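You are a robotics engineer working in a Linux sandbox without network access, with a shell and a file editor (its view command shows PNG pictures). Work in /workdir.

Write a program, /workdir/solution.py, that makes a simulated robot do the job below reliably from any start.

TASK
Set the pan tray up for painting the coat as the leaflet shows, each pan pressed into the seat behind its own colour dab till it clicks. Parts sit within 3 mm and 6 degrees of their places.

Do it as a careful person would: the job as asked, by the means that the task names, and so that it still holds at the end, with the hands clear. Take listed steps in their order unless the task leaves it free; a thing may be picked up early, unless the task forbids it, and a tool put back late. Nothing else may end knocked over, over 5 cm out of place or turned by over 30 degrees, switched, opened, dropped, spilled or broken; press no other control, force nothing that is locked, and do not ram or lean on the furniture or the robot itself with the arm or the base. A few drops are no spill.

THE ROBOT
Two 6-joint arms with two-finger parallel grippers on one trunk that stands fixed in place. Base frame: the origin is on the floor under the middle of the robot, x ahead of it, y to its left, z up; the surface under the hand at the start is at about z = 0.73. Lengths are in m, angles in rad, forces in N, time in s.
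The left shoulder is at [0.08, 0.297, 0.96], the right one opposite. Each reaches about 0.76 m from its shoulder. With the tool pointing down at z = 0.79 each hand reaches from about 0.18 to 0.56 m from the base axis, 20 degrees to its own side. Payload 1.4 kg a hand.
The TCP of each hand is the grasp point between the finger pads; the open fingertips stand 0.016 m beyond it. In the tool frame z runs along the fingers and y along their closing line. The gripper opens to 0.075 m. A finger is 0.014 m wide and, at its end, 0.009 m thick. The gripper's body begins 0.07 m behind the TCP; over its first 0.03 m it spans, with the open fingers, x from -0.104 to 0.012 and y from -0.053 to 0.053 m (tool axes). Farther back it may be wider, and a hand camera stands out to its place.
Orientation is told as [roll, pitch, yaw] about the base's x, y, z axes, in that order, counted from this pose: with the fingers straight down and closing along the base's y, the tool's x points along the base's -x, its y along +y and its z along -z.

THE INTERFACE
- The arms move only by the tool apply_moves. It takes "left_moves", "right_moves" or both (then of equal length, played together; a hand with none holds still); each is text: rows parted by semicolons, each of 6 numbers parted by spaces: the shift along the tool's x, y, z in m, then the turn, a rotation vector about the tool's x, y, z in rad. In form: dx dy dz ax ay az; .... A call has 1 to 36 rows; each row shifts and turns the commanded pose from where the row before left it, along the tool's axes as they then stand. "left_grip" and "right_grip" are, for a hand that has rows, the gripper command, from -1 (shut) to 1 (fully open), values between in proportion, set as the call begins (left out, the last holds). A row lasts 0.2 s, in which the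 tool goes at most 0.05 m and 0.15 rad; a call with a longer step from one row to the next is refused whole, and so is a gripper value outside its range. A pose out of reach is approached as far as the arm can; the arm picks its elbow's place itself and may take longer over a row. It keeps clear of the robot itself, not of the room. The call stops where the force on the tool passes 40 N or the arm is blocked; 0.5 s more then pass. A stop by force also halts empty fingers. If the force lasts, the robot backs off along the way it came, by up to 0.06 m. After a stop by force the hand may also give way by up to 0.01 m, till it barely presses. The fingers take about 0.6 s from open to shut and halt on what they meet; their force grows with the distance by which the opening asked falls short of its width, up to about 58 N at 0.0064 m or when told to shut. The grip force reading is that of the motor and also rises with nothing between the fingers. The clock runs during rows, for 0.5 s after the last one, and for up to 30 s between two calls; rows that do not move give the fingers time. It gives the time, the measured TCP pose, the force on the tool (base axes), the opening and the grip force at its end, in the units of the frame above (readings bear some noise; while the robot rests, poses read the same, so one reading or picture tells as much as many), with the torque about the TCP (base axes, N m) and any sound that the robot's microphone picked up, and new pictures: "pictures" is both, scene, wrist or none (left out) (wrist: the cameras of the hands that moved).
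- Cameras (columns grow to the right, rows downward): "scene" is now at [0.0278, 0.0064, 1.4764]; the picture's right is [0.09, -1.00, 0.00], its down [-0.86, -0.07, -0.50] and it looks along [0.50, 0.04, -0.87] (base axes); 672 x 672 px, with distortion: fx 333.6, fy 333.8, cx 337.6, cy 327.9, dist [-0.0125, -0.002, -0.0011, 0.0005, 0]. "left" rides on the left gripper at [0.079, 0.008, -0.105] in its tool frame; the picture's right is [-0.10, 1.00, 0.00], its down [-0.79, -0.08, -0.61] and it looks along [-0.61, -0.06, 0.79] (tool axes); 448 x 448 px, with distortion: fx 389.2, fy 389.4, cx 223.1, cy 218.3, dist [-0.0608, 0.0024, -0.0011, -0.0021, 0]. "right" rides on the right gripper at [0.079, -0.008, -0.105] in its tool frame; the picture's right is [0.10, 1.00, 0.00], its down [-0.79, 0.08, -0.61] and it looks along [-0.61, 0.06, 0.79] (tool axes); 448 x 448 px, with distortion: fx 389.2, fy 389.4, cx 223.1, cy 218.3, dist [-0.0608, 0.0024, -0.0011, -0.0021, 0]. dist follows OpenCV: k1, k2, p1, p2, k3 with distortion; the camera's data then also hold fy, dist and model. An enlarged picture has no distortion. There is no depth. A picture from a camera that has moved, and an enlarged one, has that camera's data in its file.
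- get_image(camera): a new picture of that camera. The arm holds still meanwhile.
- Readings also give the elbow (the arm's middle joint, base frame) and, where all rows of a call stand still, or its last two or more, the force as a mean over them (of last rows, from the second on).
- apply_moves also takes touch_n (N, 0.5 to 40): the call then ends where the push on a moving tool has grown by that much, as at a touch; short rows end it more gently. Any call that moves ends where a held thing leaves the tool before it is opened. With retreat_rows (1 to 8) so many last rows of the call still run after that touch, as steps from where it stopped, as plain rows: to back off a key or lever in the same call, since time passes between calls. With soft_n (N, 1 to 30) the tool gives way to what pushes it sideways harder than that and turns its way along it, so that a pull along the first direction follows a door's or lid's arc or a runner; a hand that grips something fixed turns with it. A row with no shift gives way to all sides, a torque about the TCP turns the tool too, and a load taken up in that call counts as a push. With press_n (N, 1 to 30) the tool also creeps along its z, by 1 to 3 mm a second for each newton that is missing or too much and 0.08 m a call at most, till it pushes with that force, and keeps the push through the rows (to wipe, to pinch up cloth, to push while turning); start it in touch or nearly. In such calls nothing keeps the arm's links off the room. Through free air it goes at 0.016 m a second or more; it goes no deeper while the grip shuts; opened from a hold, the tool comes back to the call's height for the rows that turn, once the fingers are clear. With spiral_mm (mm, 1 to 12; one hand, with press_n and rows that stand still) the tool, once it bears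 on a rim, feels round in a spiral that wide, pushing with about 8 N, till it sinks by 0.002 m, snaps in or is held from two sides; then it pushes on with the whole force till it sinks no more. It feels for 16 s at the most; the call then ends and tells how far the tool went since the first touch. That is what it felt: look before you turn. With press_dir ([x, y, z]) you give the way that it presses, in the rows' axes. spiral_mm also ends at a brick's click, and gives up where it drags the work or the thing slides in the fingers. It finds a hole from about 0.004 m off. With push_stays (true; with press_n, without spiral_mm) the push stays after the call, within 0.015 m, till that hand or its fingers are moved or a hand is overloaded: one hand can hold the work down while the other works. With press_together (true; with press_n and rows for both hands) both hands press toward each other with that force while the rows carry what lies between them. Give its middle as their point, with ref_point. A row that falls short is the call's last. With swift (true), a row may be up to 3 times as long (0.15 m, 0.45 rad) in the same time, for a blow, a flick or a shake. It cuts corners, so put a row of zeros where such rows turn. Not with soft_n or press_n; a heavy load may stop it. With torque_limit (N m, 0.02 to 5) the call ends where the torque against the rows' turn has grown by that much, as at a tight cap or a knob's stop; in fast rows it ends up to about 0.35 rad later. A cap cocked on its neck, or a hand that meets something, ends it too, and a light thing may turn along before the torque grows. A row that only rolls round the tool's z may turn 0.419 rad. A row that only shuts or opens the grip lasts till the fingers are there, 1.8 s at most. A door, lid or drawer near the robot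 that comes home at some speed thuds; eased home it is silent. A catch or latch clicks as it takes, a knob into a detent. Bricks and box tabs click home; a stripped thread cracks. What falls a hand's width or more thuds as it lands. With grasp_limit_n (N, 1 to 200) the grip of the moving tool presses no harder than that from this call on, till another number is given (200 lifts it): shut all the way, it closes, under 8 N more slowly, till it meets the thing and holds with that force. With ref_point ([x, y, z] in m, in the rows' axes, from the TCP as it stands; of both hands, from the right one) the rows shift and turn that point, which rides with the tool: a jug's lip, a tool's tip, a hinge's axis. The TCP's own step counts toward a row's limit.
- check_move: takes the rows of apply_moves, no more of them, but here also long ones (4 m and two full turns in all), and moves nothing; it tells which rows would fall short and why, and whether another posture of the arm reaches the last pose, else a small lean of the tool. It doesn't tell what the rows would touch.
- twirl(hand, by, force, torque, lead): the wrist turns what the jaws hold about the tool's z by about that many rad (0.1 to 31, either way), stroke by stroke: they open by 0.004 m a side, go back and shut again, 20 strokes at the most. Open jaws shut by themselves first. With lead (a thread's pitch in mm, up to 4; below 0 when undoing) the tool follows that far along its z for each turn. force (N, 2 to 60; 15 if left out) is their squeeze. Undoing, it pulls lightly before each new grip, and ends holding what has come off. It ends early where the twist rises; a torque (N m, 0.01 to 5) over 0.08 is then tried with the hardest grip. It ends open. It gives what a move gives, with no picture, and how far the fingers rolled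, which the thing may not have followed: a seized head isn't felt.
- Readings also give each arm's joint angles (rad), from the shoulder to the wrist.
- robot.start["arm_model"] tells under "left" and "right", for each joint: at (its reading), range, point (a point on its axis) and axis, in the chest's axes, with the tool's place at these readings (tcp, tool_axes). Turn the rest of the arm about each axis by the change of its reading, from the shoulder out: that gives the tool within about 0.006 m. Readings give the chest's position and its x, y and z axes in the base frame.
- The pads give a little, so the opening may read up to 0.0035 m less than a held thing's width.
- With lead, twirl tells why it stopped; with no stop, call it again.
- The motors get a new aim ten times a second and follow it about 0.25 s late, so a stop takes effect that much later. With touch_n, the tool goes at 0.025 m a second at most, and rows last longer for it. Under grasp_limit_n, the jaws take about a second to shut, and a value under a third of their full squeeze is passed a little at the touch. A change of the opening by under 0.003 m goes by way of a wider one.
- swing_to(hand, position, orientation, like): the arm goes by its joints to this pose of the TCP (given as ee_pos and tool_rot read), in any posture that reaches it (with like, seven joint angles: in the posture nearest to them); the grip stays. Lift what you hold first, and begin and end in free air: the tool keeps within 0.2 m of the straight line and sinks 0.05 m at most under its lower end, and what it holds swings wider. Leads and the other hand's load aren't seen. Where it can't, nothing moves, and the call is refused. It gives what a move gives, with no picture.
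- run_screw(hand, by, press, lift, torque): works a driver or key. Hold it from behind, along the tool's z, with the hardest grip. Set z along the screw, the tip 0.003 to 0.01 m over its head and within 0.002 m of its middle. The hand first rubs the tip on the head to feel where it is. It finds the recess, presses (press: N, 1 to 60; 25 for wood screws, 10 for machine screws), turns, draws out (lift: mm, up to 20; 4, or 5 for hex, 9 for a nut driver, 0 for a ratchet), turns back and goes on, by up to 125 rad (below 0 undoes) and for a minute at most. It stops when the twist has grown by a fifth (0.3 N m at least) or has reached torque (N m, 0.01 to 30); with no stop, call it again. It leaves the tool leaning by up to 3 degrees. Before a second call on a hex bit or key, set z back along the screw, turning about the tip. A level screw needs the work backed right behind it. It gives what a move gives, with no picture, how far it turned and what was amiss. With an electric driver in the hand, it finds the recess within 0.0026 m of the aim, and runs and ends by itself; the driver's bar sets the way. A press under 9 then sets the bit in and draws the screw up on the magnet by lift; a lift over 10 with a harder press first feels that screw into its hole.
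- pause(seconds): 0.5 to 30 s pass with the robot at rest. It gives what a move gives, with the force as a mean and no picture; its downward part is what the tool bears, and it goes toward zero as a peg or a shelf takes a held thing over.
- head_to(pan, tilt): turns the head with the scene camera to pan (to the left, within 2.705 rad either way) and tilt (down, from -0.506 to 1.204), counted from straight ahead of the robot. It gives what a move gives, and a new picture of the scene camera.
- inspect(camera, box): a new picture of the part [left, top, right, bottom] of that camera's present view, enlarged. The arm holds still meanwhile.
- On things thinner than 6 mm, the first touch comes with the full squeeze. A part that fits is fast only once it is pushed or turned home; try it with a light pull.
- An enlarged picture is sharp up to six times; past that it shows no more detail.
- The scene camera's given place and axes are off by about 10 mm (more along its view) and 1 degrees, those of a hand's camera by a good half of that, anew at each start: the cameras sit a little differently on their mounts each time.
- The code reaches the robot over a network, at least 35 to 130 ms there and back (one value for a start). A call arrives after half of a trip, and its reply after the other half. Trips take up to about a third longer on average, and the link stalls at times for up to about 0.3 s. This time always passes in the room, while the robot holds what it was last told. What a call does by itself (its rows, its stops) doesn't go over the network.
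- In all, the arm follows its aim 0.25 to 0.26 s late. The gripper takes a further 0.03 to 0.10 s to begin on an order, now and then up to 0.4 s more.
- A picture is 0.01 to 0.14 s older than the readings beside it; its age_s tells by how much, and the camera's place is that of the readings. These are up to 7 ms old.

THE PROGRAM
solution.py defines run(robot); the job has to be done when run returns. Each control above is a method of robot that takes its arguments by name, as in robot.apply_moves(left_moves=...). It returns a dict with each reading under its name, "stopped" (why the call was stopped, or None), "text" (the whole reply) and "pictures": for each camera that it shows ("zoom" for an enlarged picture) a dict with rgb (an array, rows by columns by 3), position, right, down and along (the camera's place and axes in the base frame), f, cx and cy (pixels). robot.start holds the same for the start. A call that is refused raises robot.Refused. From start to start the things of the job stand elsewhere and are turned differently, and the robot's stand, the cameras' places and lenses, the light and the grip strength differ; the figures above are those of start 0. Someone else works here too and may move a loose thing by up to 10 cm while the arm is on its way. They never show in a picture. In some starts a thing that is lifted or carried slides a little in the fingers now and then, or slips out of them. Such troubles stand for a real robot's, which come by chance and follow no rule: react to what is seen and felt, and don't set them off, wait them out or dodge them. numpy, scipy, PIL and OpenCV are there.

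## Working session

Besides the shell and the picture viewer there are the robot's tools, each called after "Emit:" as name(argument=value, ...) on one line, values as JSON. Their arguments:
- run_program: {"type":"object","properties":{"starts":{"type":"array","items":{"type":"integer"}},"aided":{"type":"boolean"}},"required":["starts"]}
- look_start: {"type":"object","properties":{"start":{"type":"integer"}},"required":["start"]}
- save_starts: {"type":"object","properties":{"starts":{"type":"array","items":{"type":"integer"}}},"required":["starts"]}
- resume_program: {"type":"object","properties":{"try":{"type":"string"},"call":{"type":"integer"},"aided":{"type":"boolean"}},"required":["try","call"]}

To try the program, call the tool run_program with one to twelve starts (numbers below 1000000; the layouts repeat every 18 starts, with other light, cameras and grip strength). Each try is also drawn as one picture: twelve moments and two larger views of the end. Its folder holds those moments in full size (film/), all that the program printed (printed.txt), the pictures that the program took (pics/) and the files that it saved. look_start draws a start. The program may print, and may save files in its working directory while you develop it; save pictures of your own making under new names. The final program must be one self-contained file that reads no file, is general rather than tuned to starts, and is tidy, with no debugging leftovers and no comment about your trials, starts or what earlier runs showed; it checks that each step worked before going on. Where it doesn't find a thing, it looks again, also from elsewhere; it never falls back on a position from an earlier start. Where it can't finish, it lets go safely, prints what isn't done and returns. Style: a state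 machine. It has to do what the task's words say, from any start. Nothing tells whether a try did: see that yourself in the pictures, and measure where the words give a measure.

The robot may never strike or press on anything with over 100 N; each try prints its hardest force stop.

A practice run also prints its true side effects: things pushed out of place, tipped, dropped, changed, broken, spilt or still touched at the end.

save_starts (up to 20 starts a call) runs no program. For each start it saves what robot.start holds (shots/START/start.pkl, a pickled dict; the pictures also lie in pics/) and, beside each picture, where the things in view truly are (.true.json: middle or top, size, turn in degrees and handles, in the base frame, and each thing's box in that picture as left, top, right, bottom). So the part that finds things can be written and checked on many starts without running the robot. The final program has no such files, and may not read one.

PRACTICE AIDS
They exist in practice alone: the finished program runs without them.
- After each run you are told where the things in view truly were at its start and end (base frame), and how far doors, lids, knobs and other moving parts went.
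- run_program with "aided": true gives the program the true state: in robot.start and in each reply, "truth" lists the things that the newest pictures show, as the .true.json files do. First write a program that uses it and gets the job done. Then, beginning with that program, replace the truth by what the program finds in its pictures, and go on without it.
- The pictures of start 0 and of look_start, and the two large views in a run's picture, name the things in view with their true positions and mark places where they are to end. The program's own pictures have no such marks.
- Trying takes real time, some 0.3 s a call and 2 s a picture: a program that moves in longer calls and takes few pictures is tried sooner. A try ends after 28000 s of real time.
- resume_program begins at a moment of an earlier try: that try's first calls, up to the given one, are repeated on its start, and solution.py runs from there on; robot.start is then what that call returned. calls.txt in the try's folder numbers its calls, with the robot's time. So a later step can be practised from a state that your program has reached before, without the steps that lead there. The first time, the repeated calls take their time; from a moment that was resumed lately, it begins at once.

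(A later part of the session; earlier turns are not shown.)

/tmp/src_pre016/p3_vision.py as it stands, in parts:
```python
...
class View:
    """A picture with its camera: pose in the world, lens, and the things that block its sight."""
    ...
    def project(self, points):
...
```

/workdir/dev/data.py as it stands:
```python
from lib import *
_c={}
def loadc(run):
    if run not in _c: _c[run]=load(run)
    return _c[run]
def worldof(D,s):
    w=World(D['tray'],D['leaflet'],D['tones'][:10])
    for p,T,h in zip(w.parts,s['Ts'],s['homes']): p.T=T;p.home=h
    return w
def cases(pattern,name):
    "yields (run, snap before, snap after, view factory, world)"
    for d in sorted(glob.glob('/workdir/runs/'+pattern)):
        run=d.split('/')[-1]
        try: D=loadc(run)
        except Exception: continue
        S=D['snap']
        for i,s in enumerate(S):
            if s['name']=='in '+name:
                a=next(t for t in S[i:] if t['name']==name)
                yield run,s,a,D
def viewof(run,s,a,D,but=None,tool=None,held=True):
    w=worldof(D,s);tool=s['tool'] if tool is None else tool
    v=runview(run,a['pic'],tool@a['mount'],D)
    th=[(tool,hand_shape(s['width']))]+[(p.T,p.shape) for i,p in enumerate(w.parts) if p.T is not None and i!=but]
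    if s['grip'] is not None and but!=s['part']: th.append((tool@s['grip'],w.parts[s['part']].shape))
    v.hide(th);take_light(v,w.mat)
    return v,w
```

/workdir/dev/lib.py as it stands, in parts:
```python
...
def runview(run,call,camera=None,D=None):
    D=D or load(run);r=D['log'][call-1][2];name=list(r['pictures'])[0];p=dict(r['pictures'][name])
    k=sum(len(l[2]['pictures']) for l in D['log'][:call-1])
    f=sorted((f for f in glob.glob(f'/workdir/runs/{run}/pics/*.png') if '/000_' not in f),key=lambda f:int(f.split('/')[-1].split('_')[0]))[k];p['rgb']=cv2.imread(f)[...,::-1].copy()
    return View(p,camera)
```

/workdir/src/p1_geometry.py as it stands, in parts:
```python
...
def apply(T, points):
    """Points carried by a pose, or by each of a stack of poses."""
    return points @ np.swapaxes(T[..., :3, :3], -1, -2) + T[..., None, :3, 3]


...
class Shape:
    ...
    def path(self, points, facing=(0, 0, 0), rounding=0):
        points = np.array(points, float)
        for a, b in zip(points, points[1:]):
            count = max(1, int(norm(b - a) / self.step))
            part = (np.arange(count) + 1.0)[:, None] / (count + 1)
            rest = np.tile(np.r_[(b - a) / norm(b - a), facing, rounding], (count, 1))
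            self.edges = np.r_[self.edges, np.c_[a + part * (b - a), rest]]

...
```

Emit:
run_program(starts=[1,3,4,5,7,9,10,12])

```text
start 1: the program ran to its end; ended at 1302 s after 936 calls; force stops 0; side effects: none; picture: runs/019_start1/film.png
truly, at the start (base frame, m): steel dipper middle [0.53, -0.309, 0.753], turned -16.0 degrees; mixing dish middle [0.357, -0.064, 0.744], turned -125.0 degrees; black brush rest middle [0.685, -0.03, 0.75], turned 156.0 degrees; blue sable brush middle [0.426, -0.222, 0.751], turned -180.0 degrees; yellow sable brush middle [0.486, -0.222, 0.751], turned -180.0 degrees; olive green pan middle [0.44, 0.335, 0.745], turned -94.0 degrees; ultramarine blue pan middle [0.42, 0.277, 0.745], turned -90.0 degrees; lemon yellow pan middle [0.42, 0.219, 0.745], turned -90.0 degrees; crimson red pan middle [0.495, 0.335, 0.745], turned -90.0 degrees; chestnut orange pan middle [0.495, 0.277, 0.745], turned -90.0 degrees; rose pink pan middle [0.495, 0.219, 0.745], turned -90.0 degrees; white pan middle [0.59, 0.335, 0.745], turned 177.0 degrees; black pan middle [0.57, 0.277, 0.745], turned -90.0 degrees; violet pan middle [0.57, 0.219, 0.745], turned -90.0 degrees; umber brown pan middle [0.642, 0.352, 0.745], turned 84.0 degrees; pan tray work mat middle [0.54, 0.03, 0.742], turned -90.0 degrees
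truly, at the end (base frame, m): steel dipper middle [0.559, -0.068, 0.764], turned 56.0 degrees; steel dipper middle [0.619, -0.069, 0.764], turned -68.0 degrees; mixing dish middle [0.491, -0.069, 0.758], turned -67.0 degrees; black brush rest middle [0.487, 0.082, 0.761], turned -90.0 degrees; blue sable brush middle [0.501, 0.055, 0.77], turned -1.0 degrees; yellow sable brush middle [0.473, 0.054, 0.77], turned 0.0 degrees; olive green pan middle [0.555, 0.064, 0.756], turned -90.0 degrees; ultramarine blue pan middle [0.555, 0.101, 0.756], turned -90.0 degrees; lemon yellow pan middle [0.619, 0.1, 0.756], turned -90.0 degrees; crimson red pan middle [0.619, 0.026, 0.756], turned -90.0 degrees; chestnut orange pan middle [0.619, 0.063, 0.756], turned -90.0 degrees; rose pink pan middle [0.619, -0.011, 0.756], turned 90.0 degrees; white pan middle [0.619, 0.137, 0.756], turned -90.0 degrees; black pan middle [0.555, -0.01, 0.756], turned -90.0 degrees; violet pan middle [0.555, 0.138, 0.756], turned -90.0 degrees; umber brown pan middle [0.555, 0.027, 0.756], turned 90.0 degrees
[675] yellow brush: it does not sit in its seat
[714] yellow brush: it does not sit in its seat
real 1576 cpu 246 calls 936 catches 10 pops 1

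start 3: the program ran to its end; ended at 1333 s after 863 calls; force stops 0; side effects: none; picture: runs/019_start3/film.png
truly, at the start (base frame, m): steel dipper middle [0.633, -0.122, 0.753], turned 88.0 degrees; mixing dish middle [0.358, -0.127, 0.744], turned 162.0 degrees; black brush rest middle [0.569, -0.309, 0.742], turned -178.0 degrees; blue sable brush middle [0.426, -0.172, 0.751], turned -180.0 degrees; yellow sable brush middle [0.486, -0.172, 0.751], turned -180.0 degrees; olive green pan middle [0.42, 0.385, 0.745], turned -90.0 degrees; ultramarine blue pan middle [0.42, 0.327, 0.745], turned -90.0 degrees; lemon yellow pan middle [0.42, 0.269, 0.745], turned -90.0 degrees; crimson red pan middle [0.495, 0.385, 0.745], turned -90.0 degrees; chestnut orange pan middle [0.478, 0.331, 0.745], turned -11.0 degrees; rose pink pan middle [0.495, 0.269, 0.745], turned -90.0 degrees; white pan middle [0.582, 0.373, 0.745], turned -134.0 degrees; black pan middle [0.57, 0.327, 0.745], turned -90.0 degrees; violet pan middle [0.57, 0.269, 0.745], turned -90.0 degrees; umber brown pan middle [0.645, 0.385, 0.745], turned -90.0 degrees; pan tray work mat middle [0.54, 0.08, 0.742], turned -90.0 degrees
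truly, at the end (base frame, m): steel dipper middle [0.619, -0.018, 0.765], turned 120.0 degrees; steel dipper middle [0.559, -0.017, 0.764], turned 10.0 degrees; mixing dish middle [0.491, -0.017, 0.758], turned -109.0 degrees; black brush rest middle [0.487, 0.133, 0.761], turned -90.0 degrees; blue sable brush middle [0.501, 0.104, 0.77], turned 0.0 degrees; yellow sable brush middle [0.472, 0.106, 0.77], turned -1.0 degrees; olive green pan middle [0.555, 0.114, 0.756], turned -90.0 degrees; ultramarine blue pan middle [0.555, 0.151, 0.756], turned -90.0 degrees; lemon yellow pan middle [0.619, 0.151, 0.756], turned -90.0 degrees; crimson red pan middle [0.619, 0.077, 0.756], turned -90.0 degrees; chestnut orange pan middle [0.619, 0.114, 0.756], turned -90.0 degrees; rose pink pan middle [0.619, 0.04, 0.756], turned -90.0 degrees; white pan middle [0.619, 0.188, 0.756], turned -90.0 degrees; black pan middle [0.555, 0.04, 0.756], turned -90.0 degrees; violet pan middle [0.555, 0.188, 0.756], turned -90.0 degrees; umber brown pan middle [0.555, 0.077, 0.756], turned -90.0 degrees
[15] pan 1 of the back row: it is not where it was
[638] blue brush: it does not sit in its seat
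real 1626 cpu 296 calls 863 catches 10 pops 1

start 4: the program ran to its end; ended at 1456 s after 956 calls; force stops 0; side effects: none; picture: runs/019_start4/film.png
truly, at the start (base frame, m): steel dipper middle [0.593, -0.391, 0.745], turned -11.0 degrees; mixing dish middle [0.577, -0.28, 0.747], turned -4.0 degrees; black brush rest middle [0.408, -0.086, 0.75], turned -52.0 degrees; blue sable brush middle [0.426, -0.272, 0.751], turned 180.0 degrees; yellow sable brush middle [0.486, -0.272, 0.751], turned 180.0 degrees; olive green pan middle [0.42, 0.285, 0.745], turned -90.0 degrees; ultramarine blue pan middle [0.42, 0.227, 0.745], turned -90.0 degrees; lemon yellow pan middle [0.407, 0.17, 0.745], turned -169.0 degrees; crimson red pan middle [0.495, 0.285, 0.745], turned -90.0 degrees; chestnut orange pan middle [0.495, 0.227, 0.745], turned -90.0 degrees; rose pink pan middle [0.51, 0.162, 0.745], turned -157.0 degrees; white pan middle [0.57, 0.285, 0.745], turned -90.0 degrees; black pan middle [0.57, 0.227, 0.745], turned -90.0 degrees; violet pan middle [0.584, 0.162, 0.745], turned -49.0 degrees; umber brown pan middle [0.655, 0.269, 0.745], turned -76.0 degrees; pan tray work mat middle [0.54, -0.02, 0.742], turned -90.0 degrees
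truly, at the end (base frame, m): steel dipper middle [0.619, -0.118, 0.764], turned 50.0 degrees; steel dipper middle [0.559, -0.118, 0.764], turned -142.0 degrees; mixing dish middle [0.491, -0.118, 0.758], turned -171.0 degrees; black brush rest middle [0.487, 0.033, 0.761], turned 90.0 degrees; blue sable brush middle [0.501, 0.003, 0.77], turned -1.0 degrees; yellow sable brush middle [0.473, 0.004, 0.77], turned -1.0 degrees; olive green pan middle [0.555, 0.014, 0.756], turned -90.0 degrees; ultramarine blue pan middle [0.555, 0.051, 0.756], turned -91.0 degrees; lemon yellow pan middle [0.619, 0.051, 0.756], turned -90.0 degrees; crimson red pan middle [0.619, -0.023, 0.756], turned 90.0 degrees; chestnut orange pan middle [0.619, 0.014, 0.756], turned -90.0 degrees; rose pink pan middle [0.619, -0.06, 0.756], turned 90.0 degrees; white pan middle [0.619, 0.088, 0.756], turned -90.0 degrees; black pan middle [0.555, -0.06, 0.756], turned 90.0 degrees; violet pan middle [0.555, 0.088, 0.756], turned -90.0 degrees; umber brown pan middle [0.555, -0.023, 0.756], turned -91.0 degrees
[44] pan 2 of the back row: it sits badly in the fingers
[672] blue brush: it does not sit in its seat
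[738] yellow brush: it does not sit in its seat
real 1687 cpu 298 calls 956 catches 10 pops 3

start 5: the program ran to its end; ended at 1706 s after 969 calls; force stops 0; side effects: none; picture: runs/019_start5/film.png
truly, at the start (base frame, m): steel dipper middle [0.363, -0.085, 0.751], turned -172.0 degrees; mixing dish middle [0.586, -0.115, 0.747], turned -40.0 degrees; blue sable brush middle [0.426, -0.172, 0.751], turned -180.0 degrees; yellow sable brush middle [0.486, -0.172, 0.751], turned -180.0 degrees; olive green pan middle [0.42, 0.385, 0.745], turned -90.0 degrees; ultramarine blue pan middle [0.419, 0.336, 0.745], turned 31.0 degrees; lemon yellow pan middle [0.42, 0.269, 0.745], turned -90.0 degrees; crimson red pan middle [0.495, 0.385, 0.745], turned -90.0 degrees; chestnut orange pan middle [0.495, 0.327, 0.745], turned -90.0 degrees; rose pink pan middle [0.495, 0.269, 0.745], turned -90.0 degrees; white pan middle [0.57, 0.385, 0.745], turned -90.0 degrees; black pan middle [0.585, 0.322, 0.745], turned 147.0 degrees; violet pan middle [0.57, 0.269, 0.745], turned -90.0 degrees; umber brown pan middle [0.657, 0.397, 0.745], turned -26.0 degrees; pan tray work mat middle [0.54, 0.08, 0.742], turned -90.0 degrees; pan tray middle [0.55, 0.08, 0.755], turned -90.0 degrees
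truly, at the end (base frame, m): steel dipper middle [0.345, -0.09, 0.749], turned 151.0 degrees; steel dipper middle [0.767, -0.236, 0.745], turned 2.0 degrees; mixing dish middle [0.49, -0.018, 0.758], turned -51.0 degrees; black brush rest middle [0.674, -0.303, 0.734], turned 16.0 degrees; blue sable brush middle [0.501, 0.104, 0.765], turned -171.0 degrees; yellow sable brush middle [0.473, 0.104, 0.765], turned -33.0 degrees; olive green pan middle [0.555, 0.114, 0.756], turned -90.0 degrees; ultramarine blue pan middle [0.555, 0.151, 0.756], turned 90.0 degrees; lemon yellow pan middle [0.619, 0.151, 0.756], turned -91.0 degrees; crimson red pan middle [0.619, 0.077, 0.756], turned -91.0 degrees; chestnut orange pan middle [0.619, 0.114, 0.756], turned -91.0 degrees; rose pink pan middle [0.619, 0.04, 0.756], turned -90.0 degrees; white pan middle [0.619, 0.188, 0.756], turned -90.0 degrees; black pan middle [0.555, 0.04, 0.756], turned 90.0 degrees; violet pan middle [0.555, 0.188, 0.756], turned -90.0 degrees; umber brown pan middle [0.555, 0.077, 0.756], turned 90.0 degrees
[447] back dipper: the right hand does not get to its aim
[453] back dipper: no hand can get hold of it
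[455] back dipper: no hand can get hold of it
[476] front dipper: the fingers did not close on it
[490] front dipper: the left hand does not get to its aim
[504] front dipper: the right hand does not get to its aim
[581] brush rest: the right hand does not get to its aim
[593] brush rest: the right hand does not get to its aim
[601] brush rest: the right hand does not get to its aim
[609] brush rest: the right hand does not get to its aim
[618] brush rest: the right hand does not get to its aim
[625] brush rest: the right hand does not get to its aim
[633] brush rest: the right hand does not get to its aim
[641] brush rest: the right hand does not get to its aim
[679] blue brush: it does not sit in its seat
[755] yellow brush: it does not sit in its seat
[861] audit trouble pan 4 of the back row the left hand does not get to its aim
[969] Not done: back dipper is not in its place.
[969] Not done: front dipper is not in its place.
[969] Not done: brush rest is not in its place.
real 1996 cpu 498 calls 969 catches 10 pops 1

start 7: the program ran to its end; ended at 1064 s after 807 calls; force stops 0; side effects: none; picture: runs/019_start7/film.png
truly, at the start (base frame, m): steel dipper middle [0.498, -0.336, 0.749], turned -67.0 degrees; steel dipper middle [0.493, -0.221, 0.753], turned 47.0 degrees; mixing dish middle [0.399, -0.184, 0.747], turned 64.0 degrees; black brush rest middle [0.294, -0.34, 0.746], turned 141.0 degrees; blue sable brush middle [0.276, -0.222, 0.751], turned 180.0 degrees; yellow sable brush middle [0.336, -0.222, 0.751], turned 180.0 degrees; olive green pan middle [0.27, 0.335, 0.745], turned -90.0 degrees; ultramarine blue pan middle [0.263, 0.288, 0.745], turned 127.0 degrees; lemon yellow pan middle [0.27, 0.219, 0.745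], turned -90.0 degrees; crimson red pan middle [0.345, 0.335, 0.745], turned -90.0 degrees; chestnut orange pan middle [0.345, 0.277, 0.745], turned -90.0 degrees; rose pink pan middle [0.345, 0.219, 0.745], turned -90.0 degrees; white pan middle [0.42, 0.335, 0.745], turned -90.0 degrees; black pan middle [0.42, 0.277, 0.745], turned -90.0 degrees; violet pan middle [0.42, 0.219, 0.745], turned -90.0 degrees; umber brown pan middle [0.5, 0.353, 0.745], turned 51.0 degrees
truly, at the end (base frame, m): steel dipper middle [0.409, -0.068, 0.764], turned 136.0 degrees; steel dipper middle [0.469, -0.068, 0.764], turned 77.0 degrees; mixing dish middle [0.341, -0.067, 0.758], turned 84.0 degrees; black brush rest middle [0.336, 0.083, 0.761], turned 90.0 degrees; blue sable brush middle [0.35, 0.056, 0.77], turned -180.0 degrees; yellow sable brush middle [0.322, 0.056, 0.77], turned -179.0 degrees; olive green pan middle [0.404, 0.064, 0.756], turned 90.0 degrees; ultramarine blue pan middle [0.404, 0.101, 0.756], turned 90.0 degrees; lemon yellow pan middle [0.468, 0.101, 0.756], turned -90.0 degrees; crimson red pan middle [0.468, 0.027, 0.756], turned 90.0 degrees; chestnut orange pan middle [0.468, 0.064, 0.756], turned -90.0 degrees; rose pink pan middle [0.468, -0.01, 0.756], turned -90.0 degrees; white pan middle [0.468, 0.138, 0.756], turned -90.0 degrees; black pan middle [0.404, -0.01, 0.756], turned -90.0 degrees; violet pan middle [0.404, 0.138, 0.756], turned -90.0 degrees; umber brown pan middle [0.404, 0.027, 0.756], turned 90.0 degrees
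[419] front dipper: it does not go into its seat
real 1346 cpu 171 calls 807 catches 10 pops 0

start 9: the program ran to its end; ended at 1054 s after 761 calls; force stops 0; side effects: none; picture: runs/019_start9/film.png
truly, at the start (base frame, m): steel dipper middle [0.57, -0.277, 0.751], turned -136.0 degrees; mixing dish middle [0.514, -0.134, 0.747], turned -19.0 degrees; black brush rest middle [0.482, -0.264, 0.75], turned 12.0 degrees; blue sable brush middle [0.326, -0.172, 0.751], turned -180.0 degrees; yellow sable brush middle [0.386, -0.172, 0.751], turned -180.0 degrees; olive green pan middle [0.32, 0.385, 0.745], turned -90.0 degrees; ultramarine blue pan middle [0.32, 0.327, 0.745], turned -90.0 degrees; lemon yellow pan middle [0.32, 0.269, 0.745], turned -90.0 degrees; crimson red pan middle [0.395, 0.385, 0.745], turned -90.0 degrees; chestnut orange pan middle [0.395, 0.327, 0.745], turned -90.0 degrees; rose pink pan middle [0.41, 0.282, 0.745], turned 103.0 degrees; white pan middle [0.47, 0.385, 0.745], turned -90.0 degrees; black pan middle [0.484, 0.345, 0.745], turned 83.0 degrees; violet pan middle [0.47, 0.269, 0.745], turned -90.0 degrees; umber brown pan middle [0.545, 0.385, 0.745], turned -90.0 degrees; pan tray middle [0.45, 0.08, 0.755], turned -90.0 degrees
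truly, at the end (base frame, m): steel dipper middle [0.519, -0.017, 0.764], turned -37.0 degrees; steel dipper middle [0.459, -0.018, 0.764], turned -101.0 degrees; mixing dish middle [0.391, -0.018, 0.758], turned 168.0 degrees; black brush rest middle [0.387, 0.133, 0.761], turned -90.0 degrees; blue sable brush middle [0.401, 0.106, 0.77], turned -179.0 degrees; yellow sable brush middle [0.372, 0.106, 0.77], turned -1.0 degrees; olive green pan middle [0.454, 0.114, 0.756], turned 90.0 degrees; ultramarine blue pan middle [0.455, 0.151, 0.756], turned 90.0 degrees; lemon yellow pan middle [0.519, 0.151, 0.756], turned -90.0 degrees; crimson red pan middle [0.518, 0.077, 0.756], turned 90.0 degrees; chestnut orange pan middle [0.518, 0.114, 0.756], turned 90.0 degrees; rose pink pan middle [0.518, 0.04, 0.756], turned 90.0 degrees; white pan middle [0.519, 0.188, 0.756], turned 90.0 degrees; black pan middle [0.454, 0.04, 0.756], turned -90.0 degrees; violet pan middle [0.455, 0.188, 0.756], turned -90.0 degrees; umber brown pan middle [0.454, 0.077, 0.756], turned -90.0 degrees
real 1300 cpu 172 calls 761 catches 10 pops 0

start 10: the program ran to its end; ended at 1532 s after 1030 calls; force stops 0; side effects: none; picture: runs/019_start10/film.png
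truly, at the start (base frame, m): steel dipper middle [0.504, -0.439, 0.745], turned 32.0 degrees; steel dipper middle [0.674, -0.279, 0.75], turned 72.0 degrees; mixing dish middle [0.304, -0.248, 0.744], turned -92.0 degrees; blue sable brush middle [0.376, -0.272, 0.751], turned 180.0 degrees; yellow sable brush middle [0.436, -0.272, 0.751], turned 180.0 degrees; olive green pan middle [0.37, 0.285, 0.745], turned -90.0 degrees; ultramarine blue pan middle [0.37, 0.227, 0.745], turned -90.0 degrees; lemon yellow pan middle [0.37, 0.169, 0.745], turned -90.0 degrees; crimson red pan middle [0.445, 0.285, 0.745], turned -90.0 degrees; chestnut orange pan middle [0.431, 0.218, 0.745], turned 158.0 degrees; rose pink pan middle [0.445, 0.169, 0.745], turned -90.0 degrees; white pan middle [0.52, 0.285, 0.745], turned -90.0 degrees; black pan middle [0.52, 0.227, 0.745], turned -90.0 degrees; violet pan middle [0.531, 0.179, 0.745], turned -52.0 degrees; umber brown pan middle [0.613, 0.277, 0.745], turned 38.0 degrees; pan tray middle [0.5, -0.02, 0.755], turned -90.0 degrees
truly, at the end (base frame, m): steel dipper middle [0.509, -0.117, 0.764], turned -120.0 degrees; steel dipper middle [0.569, -0.118, 0.764], turned 169.0 degrees; mixing dish middle [0.441, -0.118, 0.758], turned -22.0 degrees; black brush rest middle [0.437, 0.032, 0.761], turned -90.0 degrees; blue sable brush middle [0.451, 0.006, 0.77], turned -180.0 degrees; yellow sable brush middle [0.422, 0.006, 0.77], turned -1.0 degrees; olive green pan middle [0.505, 0.014, 0.756], turned -90.0 degrees; ultramarine blue pan middle [0.505, 0.051, 0.756], turned -90.0 degrees; lemon yellow pan middle [0.569, 0.051, 0.756], turned 90.0 degrees; crimson red pan middle [0.569, -0.023, 0.756], turned 90.0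 degrees; chestnut orange pan middle [0.569, 0.014, 0.756], turned 90.0 degrees; rose pink pan middle [0.569, -0.06, 0.756], turned -90.0 degrees; white pan middle [0.569, 0.088, 0.756], turned -89.0 degrees; black pan middle [0.505, -0.06, 0.756], turned -90.0 degrees; violet pan middle [0.505, 0.088, 0.756], turned -90.0 degrees; umber brown pan middle [0.505, -0.023, 0.756], turned 90.0 degrees
real 1789 cpu 275 calls 1030 catches 10 pops 1

start 12: the program ran to its end; ended at 787 s after 448 calls; force stops 0; side effects: none; picture: runs/019_start12/film.png
truly, at the start (base frame, m): steel dipper middle [0.459, -0.219, 0.753], turned -73.0 degrees; mixing dish middle [0.389, -0.334, 0.744], turned 60.0 degrees; black brush rest middle [0.258, -0.35, 0.742], turned -137.0 degrees; blue sable brush middle [0.226, -0.222, 0.751], turned 180.0 degrees; yellow sable brush middle [0.286, -0.222, 0.751], turned 180.0 degrees; olive green pan middle [0.22, 0.335, 0.745], turned -90.0 degrees; ultramarine blue pan middle [0.22, 0.277, 0.745], turned -90.0 degrees; lemon yellow pan middle [0.22, 0.219, 0.745], turned -90.0 degrees; crimson red pan middle [0.295, 0.335, 0.745], turned -90.0 degrees; chestnut orange pan middle [0.295, 0.277, 0.745], turned -90.0 degrees; rose pink pan middle [0.276, 0.231, 0.745], turned 47.0 degrees; white pan middle [0.37, 0.335, 0.745], turned -90.0 degrees; black pan middle [0.37, 0.277, 0.745], turned -90.0 degrees; violet pan middle [0.37, 0.219, 0.745], turned -90.0 degrees; umber brown pan middle [0.427, 0.315, 0.745], turned 135.0 degrees; pan tray middle [0.35, 0.03, 0.755], turned -90.0 degrees
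truly, at the end (base frame, m): steel dipper middle [0.459, -0.219, 0.753], turned -73.0 degrees; steel dipper middle [0.526, -0.299, 0.749], turned -179.0 degrees; mixing dish middle [0.389, -0.335, 0.744], turned 60.0 degrees; black brush rest middle [0.258, -0.35, 0.742], turned -137.0 degrees; blue sable brush middle [0.226, -0.222, 0.751], turned 180.0 degrees; yellow sable brush middle [0.286, -0.222, 0.751], turned 180.0 degrees; olive green pan middle [0.354, 0.064, 0.756], turned -90.0 degrees; ultramarine blue pan middle [0.355, 0.101, 0.756], turned -91.0 degrees; lemon yellow pan middle [0.22, 0.219, 0.745], turned -90.0 degrees; crimson red pan middle [0.418, 0.027, 0.756], turned 90.0 degrees; chestnut orange pan middle [0.418, 0.064, 0.756], turned -90.0 degrees; rose pink pan middle [0.418, -0.01, 0.756], turned -90.0 degrees; white pan middle [0.419, 0.138, 0.756], turned -91.0 degrees; black pan middle [0.354, -0.01, 0.756], turned -90.0 degrees; violet pan middle [0.355, 0.138, 0.756], turned -91.0 degrees; umber brown pan middle [0.354, 0.027, 0.756], turned 90.0 degrees
[44] pan 2 of the back row: it is not where it was
[52] pan 2 of the back row: it is not where it was
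[66] pan 2 of the back row: no hand can get hold of it
[68] pan 2 of the back row: no hand can get hold of it
[269] back dipper: the left arm has no free way
[269] back dipper: the left arm has no free way
[269] back dipper: the left arm has no free way
[269] back dipper: the left arm has no free way
[269] back dipper: the left arm has no free way
[269] back dipper: the left arm has no free way
[269] back dipper: the left arm has no free way
[269] back dipper: the left arm has no free way
[269] back dipper: the left arm has no free way
[269] back dipper: the left arm has no free way
[269] back dipper: the left arm has no free way
[269] back dipper: the left arm has no free way
[269] back dipper: the left arm has no free way
[269] back dipper: the left arm has no free way
[269] back dipper: the left arm has no free way
[269] back dipper: the left arm has no free way
[269] back dipper: the left arm has no free way
[269] back dipper: the left arm has no free way
[269] back dipper: the left arm has no free way
[269] back dipper: the left arm has no free way
[269] back dipper: the left arm has no free way
[269] back dipper: the left arm has no free way
[269] back dipper: the left arm has no free way
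[269] back dipper: the left arm has no free way
[269] back dipper: the left arm has no free way
[269] back dipper: the left arm has no free way
[269] back dipper: the left arm has no free way
[269] back dipper: the left arm has no free way
[269] back dipper: the left arm has no free way
[269] back dipper: the left arm has no free way
[448] Not done: pan 2 of the back row is not in its place.
[448] Not done: back dipper is not in its place.
[448] Not done: front dipper is not in its place.
[448] Not done: mixing dish is not in its place.
[448] Not done: brush rest is not in its place.
[448] Not done: blue brush is not in its place.
[448] Not done: yellow brush is not in its place.
real 1116 cpu 289 calls 448 catches 9 pops 0
```

```bash
cd /workdir; cat dev/mont.py; for s in 1 3 4 7 9 10; do ls runs/019_start$s | grep survey0 | tail -1; done
```

```text
import sys
from PIL import Image
def mont(files,out,cols=3,size=560):
    rows=(len(files)+cols-1)//cols
    W=Image.new('RGB',(cols*size,rows*size))
    for i,f in enumerate(files):
        im=(Image.open(f) if isinstance(f,str) else Image.fromarray(f)).convert('RGB')
        im.thumbnail((size,size)) if max(im.size)>size else None
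        if max(im.size)<size:
            k=size/max(im.size); im=im.resize((int(im.size[0]*k),int(im.size[1]*k)),Image.LANCZOS)
        W.paste(im,((i%cols)*size,(i//cols)*size))
    W.save(out)
if __name__=='__main__':
    mont(sys.argv[4:],sys.argv[1],int(sys.argv[2]),int(sys.argv[3]))
ov_0746_survey0.jpg
ov_0679_survey0.jpg
ov_0772_survey0.jpg
ov_0608_survey0.jpg
ov_0569_survey0.jpg
ov_0838_survey0.jpg
```

```bash
cd /workdir; cat > dev/ends.py <<'EOF'
# ends.py RUN : montage of the tray in the last scene zoom of each start
import sys,glob,os
from data import *
from mont import mont
ims=[]
for d in sorted(glob.glob(f'/workdir/runs/{sys.argv[1]}_start*'),key=lambda d:int(d.split('start')[-1])):
    run=d.split('/')[-1]
    if len(sys.argv)>2 and run.split('start')[-1] not in sys.argv[2:]: continue
    D=loadc(run)
    k=[i for i,(n,a,r) in enumerate(D['log']) if n=='inspect'][-2]
    f=[f for f in glob.glob(d+'/pics/*zoom*.png') if int(os.path.basename(f).split('_')[0])==k+1][0]
    p=dict(D['log'][k][2]['pictures']['zoom']);p['rgb']=cv2.imread(f)[...,::-1]
    v=View(p);v.camera=D['mend']@v.told
    g=np.array([(x,y,14) for x in np.arange(115,-115,-.5) for y in np.arange(150,-150,-.5)])
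    px=v.project(apply(D['tray'],g)).reshape(460,600,2).astype(np.float32)
    im=np.uint8(255*(cv2.remap(p['rgb'],px[...,0],px[...,1],cv2.INTER_CUBIC)/255.)**0.7).copy()
    cv2.putText(im,run,(5,20),0,0.6,(255,0,0),2);ims.append(im)
while len(ims)%3: ims.append(0*ims[0])
cv2.imwrite('/tmp/ends.jpg',np.vstack([np.hstack(ims[i:i+3]) for i in range(0,len(ims),3)])[...,::-1])
EOF
cd dev; python3 ends.py 019 1 3 4 7 9 10
```

```text
Traceback (most recent call last):
  File "/workdir/dev/ends.py", line 11, in <module>
    f=[f for f in glob.glob(d+'/pics/*zoom*.png') if int(os.path.basename(f).split('_')[0])==k+1][0]
      ~~~~~~~~~~~~~~~~~~~~~~~~~~~~~~~~~~~~~~~~~~~~~~~~~~~~~~~~~~~~~~~~~~~~~~~~~~~~~~~~~~~~~~~~~~~^^^
IndexError: list index out of range
```

View /tmp/ends.jpg

```text
The path /tmp/ends.jpg does not exist. Please provide a valid path.
```

```bash
cd /workdir/dev; cat data.py; ls ../runs/019_start1/pics | grep -v "left\|right" | head -30
```

```text
from lib import *
_c={}
def loadc(run):
    if run not in _c: _c[run]=load(run)
    return _c[run]
def worldof(D,s):
    w=World(D['tray'],D['leaflet'],D['tones'][:10])
    for p,T,h in zip(w.parts,s['Ts'],s['homes']): p.T=T;p.home=h
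    return w
def cases(pattern,name):
    "yields (run, snap before, snap after, view factory, world)"
    for d in sorted(glob.glob('/workdir/runs/'+pattern)):
        run=d.split('/')[-1]
        try: D=loadc(run)
        except Exception: continue
        S=D['snap']
        for i,s in enumerate(S):
            if s['name']=='in '+name:
                a=next(t for t in S[i:] if t['name']==name)
                yield run,s,a,D
def viewof(run,s,a,D,but=None,tool=None,held=True):
    w=worldof(D,s);tool=s['tool'] if tool is None else tool
    v=runview(run,a['pic'],tool@a['mount'],D)
    th=[(tool,hand_shape(s['width']))]+[(p.T,p.shape) for i,p in enumerate(w.parts) if p.T is not None and i!=but]
    if s['grip'] is not None and but!=s['part']: th.append((tool@s['grip'],w.parts[s['part']].shape))
    v.hide(th);take_light(v,w.mat)
    return v,w
000_scene.json
000_scene.png
003_scene.json
003_scene.png
004_zoom.json
004_zoom.png
005_zoom.json
005_zoom.png
050_zoom.json
050_zoom.png
051_zoom.json
051_zoom.png
247_zoom.json
247_zoom.png
248_zoom.json
248_zoom.png
253_zoom.json
253_zoom.png
254_zoom.json
254_zoom.png
484_zoom.json
484_zoom.png
485_zoom.json
485_zoom.png
621_zoom.json
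621_zoom.png
622_zoom.json
622_zoom.png
761_zoom.json
761_zoom.png
```

```bash
cd /workdir/dev; grep -n -A14 "def runview" lib.py
```

```text
28:def runview(run,call,camera=None,D=None):
29-    D=D or load(run);r=D['log'][call-1][2];name=list(r['pictures'])[0];p=dict(r['pictures'][name])
30-    k=sum(len(l[2]['pictures']) for l in D['log'][:call-1])
31-    f=sorted((f for f in glob.glob(f'/workdir/runs/{run}/pics/*.png') if '/000_' not in f),key=lambda f:int(f.split('/')[-1].split('_')[0]))[k];p['rgb']=cv2.imread(f)[...,::-1].copy()
32-    return View(p,camera)
```

```bash
cd /workdir/dev; python3 - <<'EOF'
s=open('ends.py').read()
a=s.index("    f=[f for f in glob");b=s.index("    g=np.array")
s=s[:a]+"    v=runview(run,k+1,None,D);v.camera=D['mend']@v.told;p=dict(rgb=v.rgb)\n"+s[b:]
open('ends.py','w').write(s)
EOF
python3 ends.py 019 1 3 4 7 9 10
```

```text
(no output)
```

View /tmp/ends.jpg

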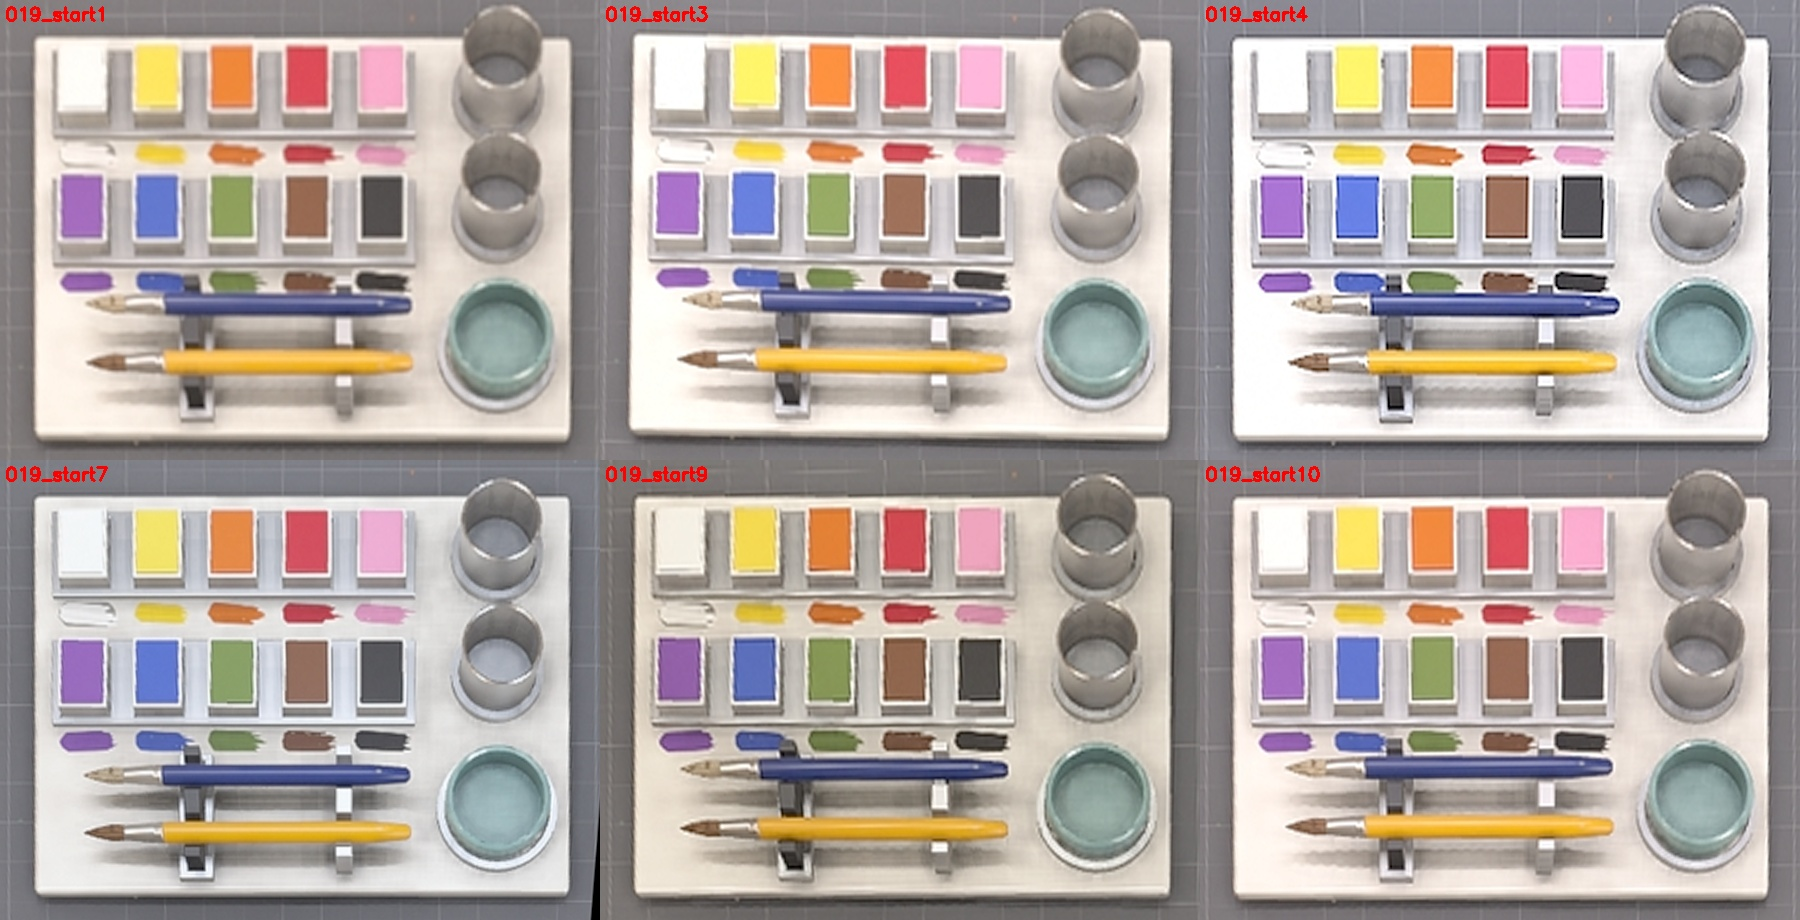

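```bash
cd /workdir/runs; awk -F'[][ ]' '$2>=425 && $2<=660' 019_start5/trace.txt | grep -v "  choose\|  recover" | cut -c1-190 | head -120
```

```text
[426 t602.5]   MOVE {} F [-0.8, 1.4, 2.9] w 0.0049  heard: snap
[426 t602.5]   sink 7 miss [ 0.4  0.2 -1.3] lead [ -2.4   0.8 -13.4] Fz 2.9
[428 t605.3]   secure pan 4 of the front row catches 10 clicked 10
[429 t613.7] == back dipper at [ 779. -263.  745.] tilt 1: right c47.9 w38/52 lean 54,55 slack -8,68 
[431 t620.7]   spot 0.67 d [0. 0. 0. 0. 0. 0.] err [ 12.2 -21.3  20.4   5.2  -5.6  -0.6]
[434 t628.4] survey tray [565.71  56.33] missing [] doubted []
[434 t628.4] == back dipper at [ 779. -263.  745.] tilt 2: right c48.0 w38/52 lean 54,55 slack -6,54 
[436 t644.1]   spot 0.33 d [0. 0. 0. 0. 0. 0.] err [ 12.2 -21.3  20.4   5.2  -5.6  -0.6]
[439 t651.7] survey tray [565.71  56.33] missing [] doubted []
[439 t651.7] == back dipper at [ 780. -263.  745.] tilt 0: right c47.3 w38/52 lean 55,55 slack -5,68 
[441 t665.0]   spot 0.27 d [0. 0. 0. 0. 0. 0.] err [ 12.2 -21.3  20.4   5.2  -5.6  -0.6]
[444 t672.6] survey tray [565.71  56.33] missing [] doubted []
[444 t672.6] == back dipper at [ 780. -263.  745.] tilt 0: right c47.7 w38/52 lean 55,55 slack -7,68 
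[446 t685.9]   spot 0.80 d [ -9.  -22.2  -8.3  -2.8   0.2   0. ] err [  3.7 -37.1  13.5   2.4  -5.4  -0.4]
[447 t688.2] PRINT back dipper: the right hand does not get to its aim
[453 t699.2] survey tray [565.71  56.33] missing [] doubted []
[453 t699.2] PRINT back dipper: no hand can get hold of it
[455 t699.2] survey tray [565.71  56.33] missing [] doubted []
[455 t699.2] PRINT back dipper: no hand can get hold of it
[457 t699.2] survey tray [565.71  56.33] missing [] doubted []
[457 t699.2] == front dipper at [ 375. -109.  751.] tilt 23: right c8.5 w38/52 lean 14,30 slack 16,45 
[460 t723.2]   spot 0.90 d [0. 0. 0. 0. 0. 0.] err [  8.4 -28.3  17.4   4.   -5.5  -0.5]
[464 t733.8] survey tray [565.71  56.33] missing [] doubted []
[464 t733.8] == front dipper at [ 375. -109.  751.] tilt 23: right c8.5 w38/52 lean 14,30 slack 16,45 
[467 t748.9]   spot 0.69 d [-14.   -6.5 -15.1   0.    0.    0. ] err [ -5.6 -34.8   2.3   3.9  -5.5  -0.5]
[470 t752.0]   spot 0.84 d [-0.9  3.3 -3.2  0.   0.   0. ] err [ -6.5 -31.5  -0.9   3.9  -5.5  -0.5]
[476 t759.2] PRINT front dipper: the fingers did not close on it
[482 t771.5] survey tray [565.71  56.33] missing [] doubted []
[482 t771.5] == front dipper at [ 361. -106.  752.] tilt 27: left c9.0 w38/52 lean 19,30 slack 32,3 
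[484 t785.1]   spot 0.48 d [-7.6  1.1 -3.9  0.   0.  -0. ] err [  3.5 -19.5  -1.3  -1.   -1.5  -0.9]
[484 t785.1] == front dipper at [ 361. -106.  748.] tilt 11: left c9.2 w38/52 lean 19,30 slack 30,3 
[486 t788.7]   spot 0.48 d [-1.5 -2.1 -2.   0.  -0.   0. ] err [  3.3 -21.8  -2.6  -1.   -1.5  -0.9]
[490 t793.5] PRINT front dipper: the left hand does not get to its aim
[496 t803.9] survey tray [565.71  56.33] missing [] doubted []
[496 t803.9] == front dipper at [ 356. -104.  749.] tilt 12: right c8.8 w38/52 lean 19,30 slack 36,45 
[498 t815.4]   spot 0.53 d [-32.   -1.1   0.4   0.   -0.   -0. ] err [-22.7 -25.1  18.    4.8  -5.5  -0.5]
[501 t818.8]   spot 0.51 d [ 3.4 15.8 -3.9  0.  -0.  -0. ] err [-19.2  -9.3  14.1   4.8  -5.5  -0.5]
[504 t823.0] PRINT front dipper: the right hand does not get to its aim
[509 t831.0] survey tray [565.71  56.33] missing [] doubted []
[509 t831.0] == front dipper at [ 358. -112.  748.] tilt 11: right c9.1 w38/52 lean 21,30 slack 46,45 
[511 t842.6]   spot 0.33 d [0. 0. 0. 0. 0. 0.] err [-18.3  -9.8  14.2   4.8  -5.5  -0.5]
[514 t848.5] survey tray [565.71  56.33] missing [] doubted []
[514 t848.5] == front dipper at [435. -26. 757.] tilt 90: right c23.8 w38/52 lean 30,60 slack 62,11 via [416.  58. 753.]
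[516 t870.5]   spot 0.29 d [0. 0. 0. 0. 0. 0.] err [ -4.  -32.1   3.7   4.   -5.5  -0.5]
[519 t877.2] survey tray [565.71  56.33] missing [] doubted []
[519 t877.2] == front dipper at [435.   1. 757.] tilt 90: right c23.8 w38/52 lean 30,60 slack 61,11 via [416.  58. 753.]
[521 t901.3]   spot 0.30 d [0. 0. 0. 0. 0. 0.] err [ -3.1 -31.5   4.9   4.   -5.5  -0.5]
[524 t908.3] survey tray [565.71  56.33] missing [] doubted []
[524 t908.3] == front dipper at [495. -93. 757.] tilt 90: left c23.0 w38/52 lean 40,50 slack 28,33 via [414. -62. 753.]
[526 t934.9]   spot 0.24 d [0. 0. 0. 0. 0. 0.] err [  7.9 -20.8   0.6  -0.9  -1.5  -0.9]
[529 t943.0] survey tray [565.71  56.33] missing [] doubted []
[529 t943.0] == front dipper at [436.  81. 757.] tilt 90: right c23.8 w38/52 lean 30,60 slack 55,11 via [416.  58. 753.]
[531 t969.0]   spot 0.35 d [0. 0. 0. 0. 0. 0.] err [  0.4 -29.2   9.2   4.2  -5.5  -0.5]
[534 t976.6] survey tray [565.71  56.33] missing [] doubted []
[534 t976.6] == mixing dish at [ 600. -139.  746.] tilt 1: right c12.9 w52/66 lean 29,30 slack 56,59 
[536 t997.8]   spot 0.67 d [0. 0. 0. 0. 0. 0.] err [  4.8 -27.1  15.9   4.   -5.5  -0.5]
[539 t1004.9] survey tray [565.71  56.33] missing [] doubted []
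[539 t1004.9] == mixing dish at [ 600. -139.  746.] tilt 1: right c12.9 w52/66 lean 29,30 slack 56,67 
[541 t1016.9]   spot 0.66 d [-12.4 -10.2 -15.7  -1.7   0.9   0. ] err [ -4.8 -32.3   1.2   2.4  -4.5  -0.5]
[545 t1021.6]   spot 0.64 d [ 1.6 -0.4 -0.2 -0.2  0.2  0. ] err [ -2.6 -32.2   1.2   2.2  -4.3  -0.5]
[556 t1033.3]   feel 0.63 w 48.8 grip-plan [-0.5  0.4  0.2 -0.2 -0.2  0.1]
[558 t1037.0]   feel 0.71 w 48.8 grip-plan [-0.7  0.4 -0.7 -0.2 -1.7  0.1]
[558 t1037.0]   bearing 0.81 d [-0.5 -4.  -9.1 -1.3  2.9  0.4] off [-10.2  -8.5   5.2  -1.7   2.5   0. ]
[563 t1043.7]   feel 0.76 w 48.8 grip-plan [-0.4  0.4 -1.2 -0.3 -1.8  0.2]
[563 t1043.7]   bearing 0.86 d [ 0.2  1.2  0.3 -0.  -0.   0. ] off [-0.5  0.7  8.8 -0.1 -0.1  0. ]
[570 t1052.8]   sink 7 miss [ 1.3  0.1 -0.1] lead [-11.9  -6.6 -15.6] Fz 1.9
[571 t1052.8]   feel 0.73 w 48.8 grip-plan [-0.1  0.4 -1.2 -0.3 -1.2  0.2]
[571 t1052.8]   bearing 0.83 d [-0.1  0.5  0.2 -0.  -0.   0.1] off [ 1.   0.6 -0.1 -0.1  0.4  0. ]
[572 t1056.6]   pressed: clicked False offers 0
[575 t1060.3]   bearing 0.88 d [ 0.  -1.1 -0.8 -0.1  0.   0. ] 
[575 t1060.3]   check 0.72 off [ 0.6 -0.5 -0.5  0.2  0.4 -0. ] home True
[575 t1060.3] == brush rest at [ 576. -233.  756.] tilt 6: right c6.6 w8/22 lean 15,10 slack 27,46 via [415.  -2. 750.]
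[577 t1068.6]   spot 0.67 d [-0.6  4.1 -1.6  0.   0.  -0. ] err [ -0.9 -26.3   1.8   2.5  -4.3  -0.4]
[577 t1068.6] == brush rest at [ 576. -233.  763.] tilt 16: right c7.8 w8/22 lean 15,30 slack 27,62 via [416.  58. 750.]
[579 t1072.7]   spot 0.73 d [ 2.   1.   2.6  0.  -0.   0. ] err [  1.2 -25.3   4.4   2.5  -4.3  -0.4]
[581 t1075.5] PRINT brush rest: the right hand does not get to its aim
[587 t1085.3] survey tray [565.71  56.33] missing [] doubted []
[587 t1085.3] == brush rest at [ 566. -230.  766.] tilt 23: right c11.9 w8/22 lean 27,50 slack 66,53 via [416. 118. 750.]
[589 t1097.8]   spot 0.87 d [-1.4  3.5  5.4 -0.   0.  -0. ] err [ -1.7 -25.6   8.1   2.3  -4.1  -0.4]
[589 t1097.8] == brush rest at [ 566. -230.  770.] tilt 37: right c13.7 w8/22 lean 13,50 slack 27,53 via [416. 118. 750.]
[591 t1102.3]   spot 0.90 d [-12.1   2.2   1.2   0.    0.    0. ] err [-11.  -23.1   5.6   2.5  -4.3  -0.4]
[593 t1104.9] PRINT brush rest: the right hand does not get to its aim
[597 t1111.5] survey tray [565.71  56.33] missing [] doubted []
[597 t1111.5] == brush rest at [ 574. -227.  772.] tilt 48: right c21.6 w8/22 lean 12,60 slack 14,47 via [418. 218. 750.]
[599 t1124.5]   spot 0.62 d [ 1.9 -1.2  0.6  0.  -0.   0. ] err [ -9.  -24.3   6.2   2.5  -4.3  -0.4]
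[601 t1127.1] PRINT brush rest: the right hand does not get to its aim
[605 t1133.7] survey tray [565.71  56.33] missing [] doubted []
[605 t1133.7] == brush rest at [ 574. -226.  772.] tilt 49: right c25.2 w8/22 lean 12,60 slack 13,47 via [418. 218. 750.]
[607 t1145.8]   spot 0.69 d [-0.1 -0.7 -0.2  0.  -0.   0. ] err [ -9.1 -25.    5.9   2.5  -4.3  -0.4]
[609 t1148.6] PRINT brush rest: the right hand does not get to its aim
[613 t1155.0] survey tray [565.71  56.33] missing [] doubted []
[613 t1155.0] == brush rest at [ 574. -227.  772.] tilt 48: right c27.9 w8/22 lean 12,60 slack 14,47 via [418. 218. 750.]
[615 t1167.0]   spot 0.69 d [-2.7 -0.6 -2.3  0.  -0.   0. ] err [-11.7 -25.6   3.7   2.5  -4.3  -0.4]
[618 t1171.0] PRINT brush rest: the right hand does not get to its aim
[622 t1177.6] survey tray [565.71  56.33] missing [] doubted []
[622 t1177.6] == brush rest at [ 575. -227.  772.] tilt 47: right c29.5 w8/22 lean 13,60 slack 17,47 via [418. 218. 750.]
[624 t1190.1]   spot 0.66 d [ 5.6 -0.9  2.3  0.   0.   0. ] err [ -6.1 -26.5   5.9   2.5  -4.3  -0.4]
[625 t1192.1] PRINT brush rest: the right hand does not get to its aim
[629 t1198.7] survey tray [565.71  56.33] missing [] doubted []
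[629 t1198.7] == brush rest at [ 574. -226.  772.] tilt 48: right c34.1 w8/22 lean 12,60 slack 13,47 via [418. 218. 750.]
[631 t1212.0]   spot 0.67 d [-4.1  0.  -1.5  0.  -0.   0. ] err [-10.2 -26.5   4.5   2.5  -4.3  -0.4]
[633 t1214.9] PRINT brush rest: the right hand does not get to its aim
[637 t1221.3] survey tray [565.71  56.33] missing [] doubted []
[637 t1221.3] == brush rest at [ 574. -227.  772.] tilt 48: right c36.6 w8/22 lean 13,60 slack 14,47 via [418. 218. 750.]
[639 t1234.7]   spot 0.66 d [-5.7  0.4 -1.1  0.  -0.   0. ] err [-16.  -26.1   3.4   2.5  -4.3  -0.4]
[641 t1237.7] PRINT brush rest: the right hand does not get to its aim
[645 t1244.3] survey tray [565.71  56.33] missing [] doubted []
[645 t1244.3] == blue brush at [ 438. -194.  751.] tilt 1: left c8.1 w10/24 lean 29,20 slack 3,36 
[647 t1259.1]   bearing stands 0.70 d [-0.7  1.5 -2.1 -0.2  0.7 -0.3] 
[647 t1259.1]   spot 0.88 d [-0.7  1.5 -2.1 -0.2  0.7 -0.3] err [  8.7 -18.   -1.2  -1.4  -0.8  -1.3]
[650 t1263.4]   bearing stands 0.76 d [-0.5 -0.1 -0.7 -0.   0.1 -0. ] 
[650 t1263.4]   spot 0.75 d [-0.5 -0.1 -0.7 -0.   0.1 -0. ] err [  8.5 -18.   -1.8  -1.4  -0.7  -1.3]
[656 t1271.0]   feel 0.82 w 8.2 grip-plan [-1.3 -0.5 -0.8  0.1 -0.1  0.2]
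[658 t1275.4]   feel 0.85 w 8.2 grip-plan [-1.4 -0.1 -0.7 -0.1 -0.1 -0.2]
[658 t1275.4]   bearing 0.87 d [ 3.8 -2.4  1.  -0.1 -0.5  0. ] off [ 6.1 -4.  22.9  0.  -0.   0.7]
```

```bash
cd /workdir/runs/019_start5; ls | grep "ov_0005\|ov_04[3-7]\|ov_057[5-9]\|ov_058" | tr '\n' ' '; python3 ../../dev/mont.py /tmp/m.jpg 3 640 ov_0005_start1.jpg ov_0431_spot.jpg ov_0446_spot.jpg ov_0467_spot.jpg ov_0470_spot.jpg ov_0589_spot.jpg
```

```text
ov_0005_start0.jpg ov_0005_start1.jpg ov_0431_spot.jpg ov_0434_survey0.jpg ov_0434_survey1.jpg ov_0436_spot.jpg ov_0439_survey0.jpg ov_0439_survey1.jpg ov_0441_spot.jpg ov_0444_survey0.jpg ov_0444_survey1.jpg ov_0446_spot.jpg ov_0453_survey0.jpg ov_0453_survey1.jpg ov_0455_survey0.jpg ov_0455_survey1.jpg ov_0457_survey0.jpg ov_0457_survey1.jpg ov_0460_spot.jpg ov_0464_survey0.jpg ov_0464_survey1.jpg ov_0467_spot.jpg ov_0470_spot.jpg ov_0575_check.jpg ov_0575_tray.jpg ov_0577_spot.jpg ov_0579_spot.jpg ov_0587_survey0.jpg ov_0587_survey1.jpg ov_0589_spot.jpg 
```

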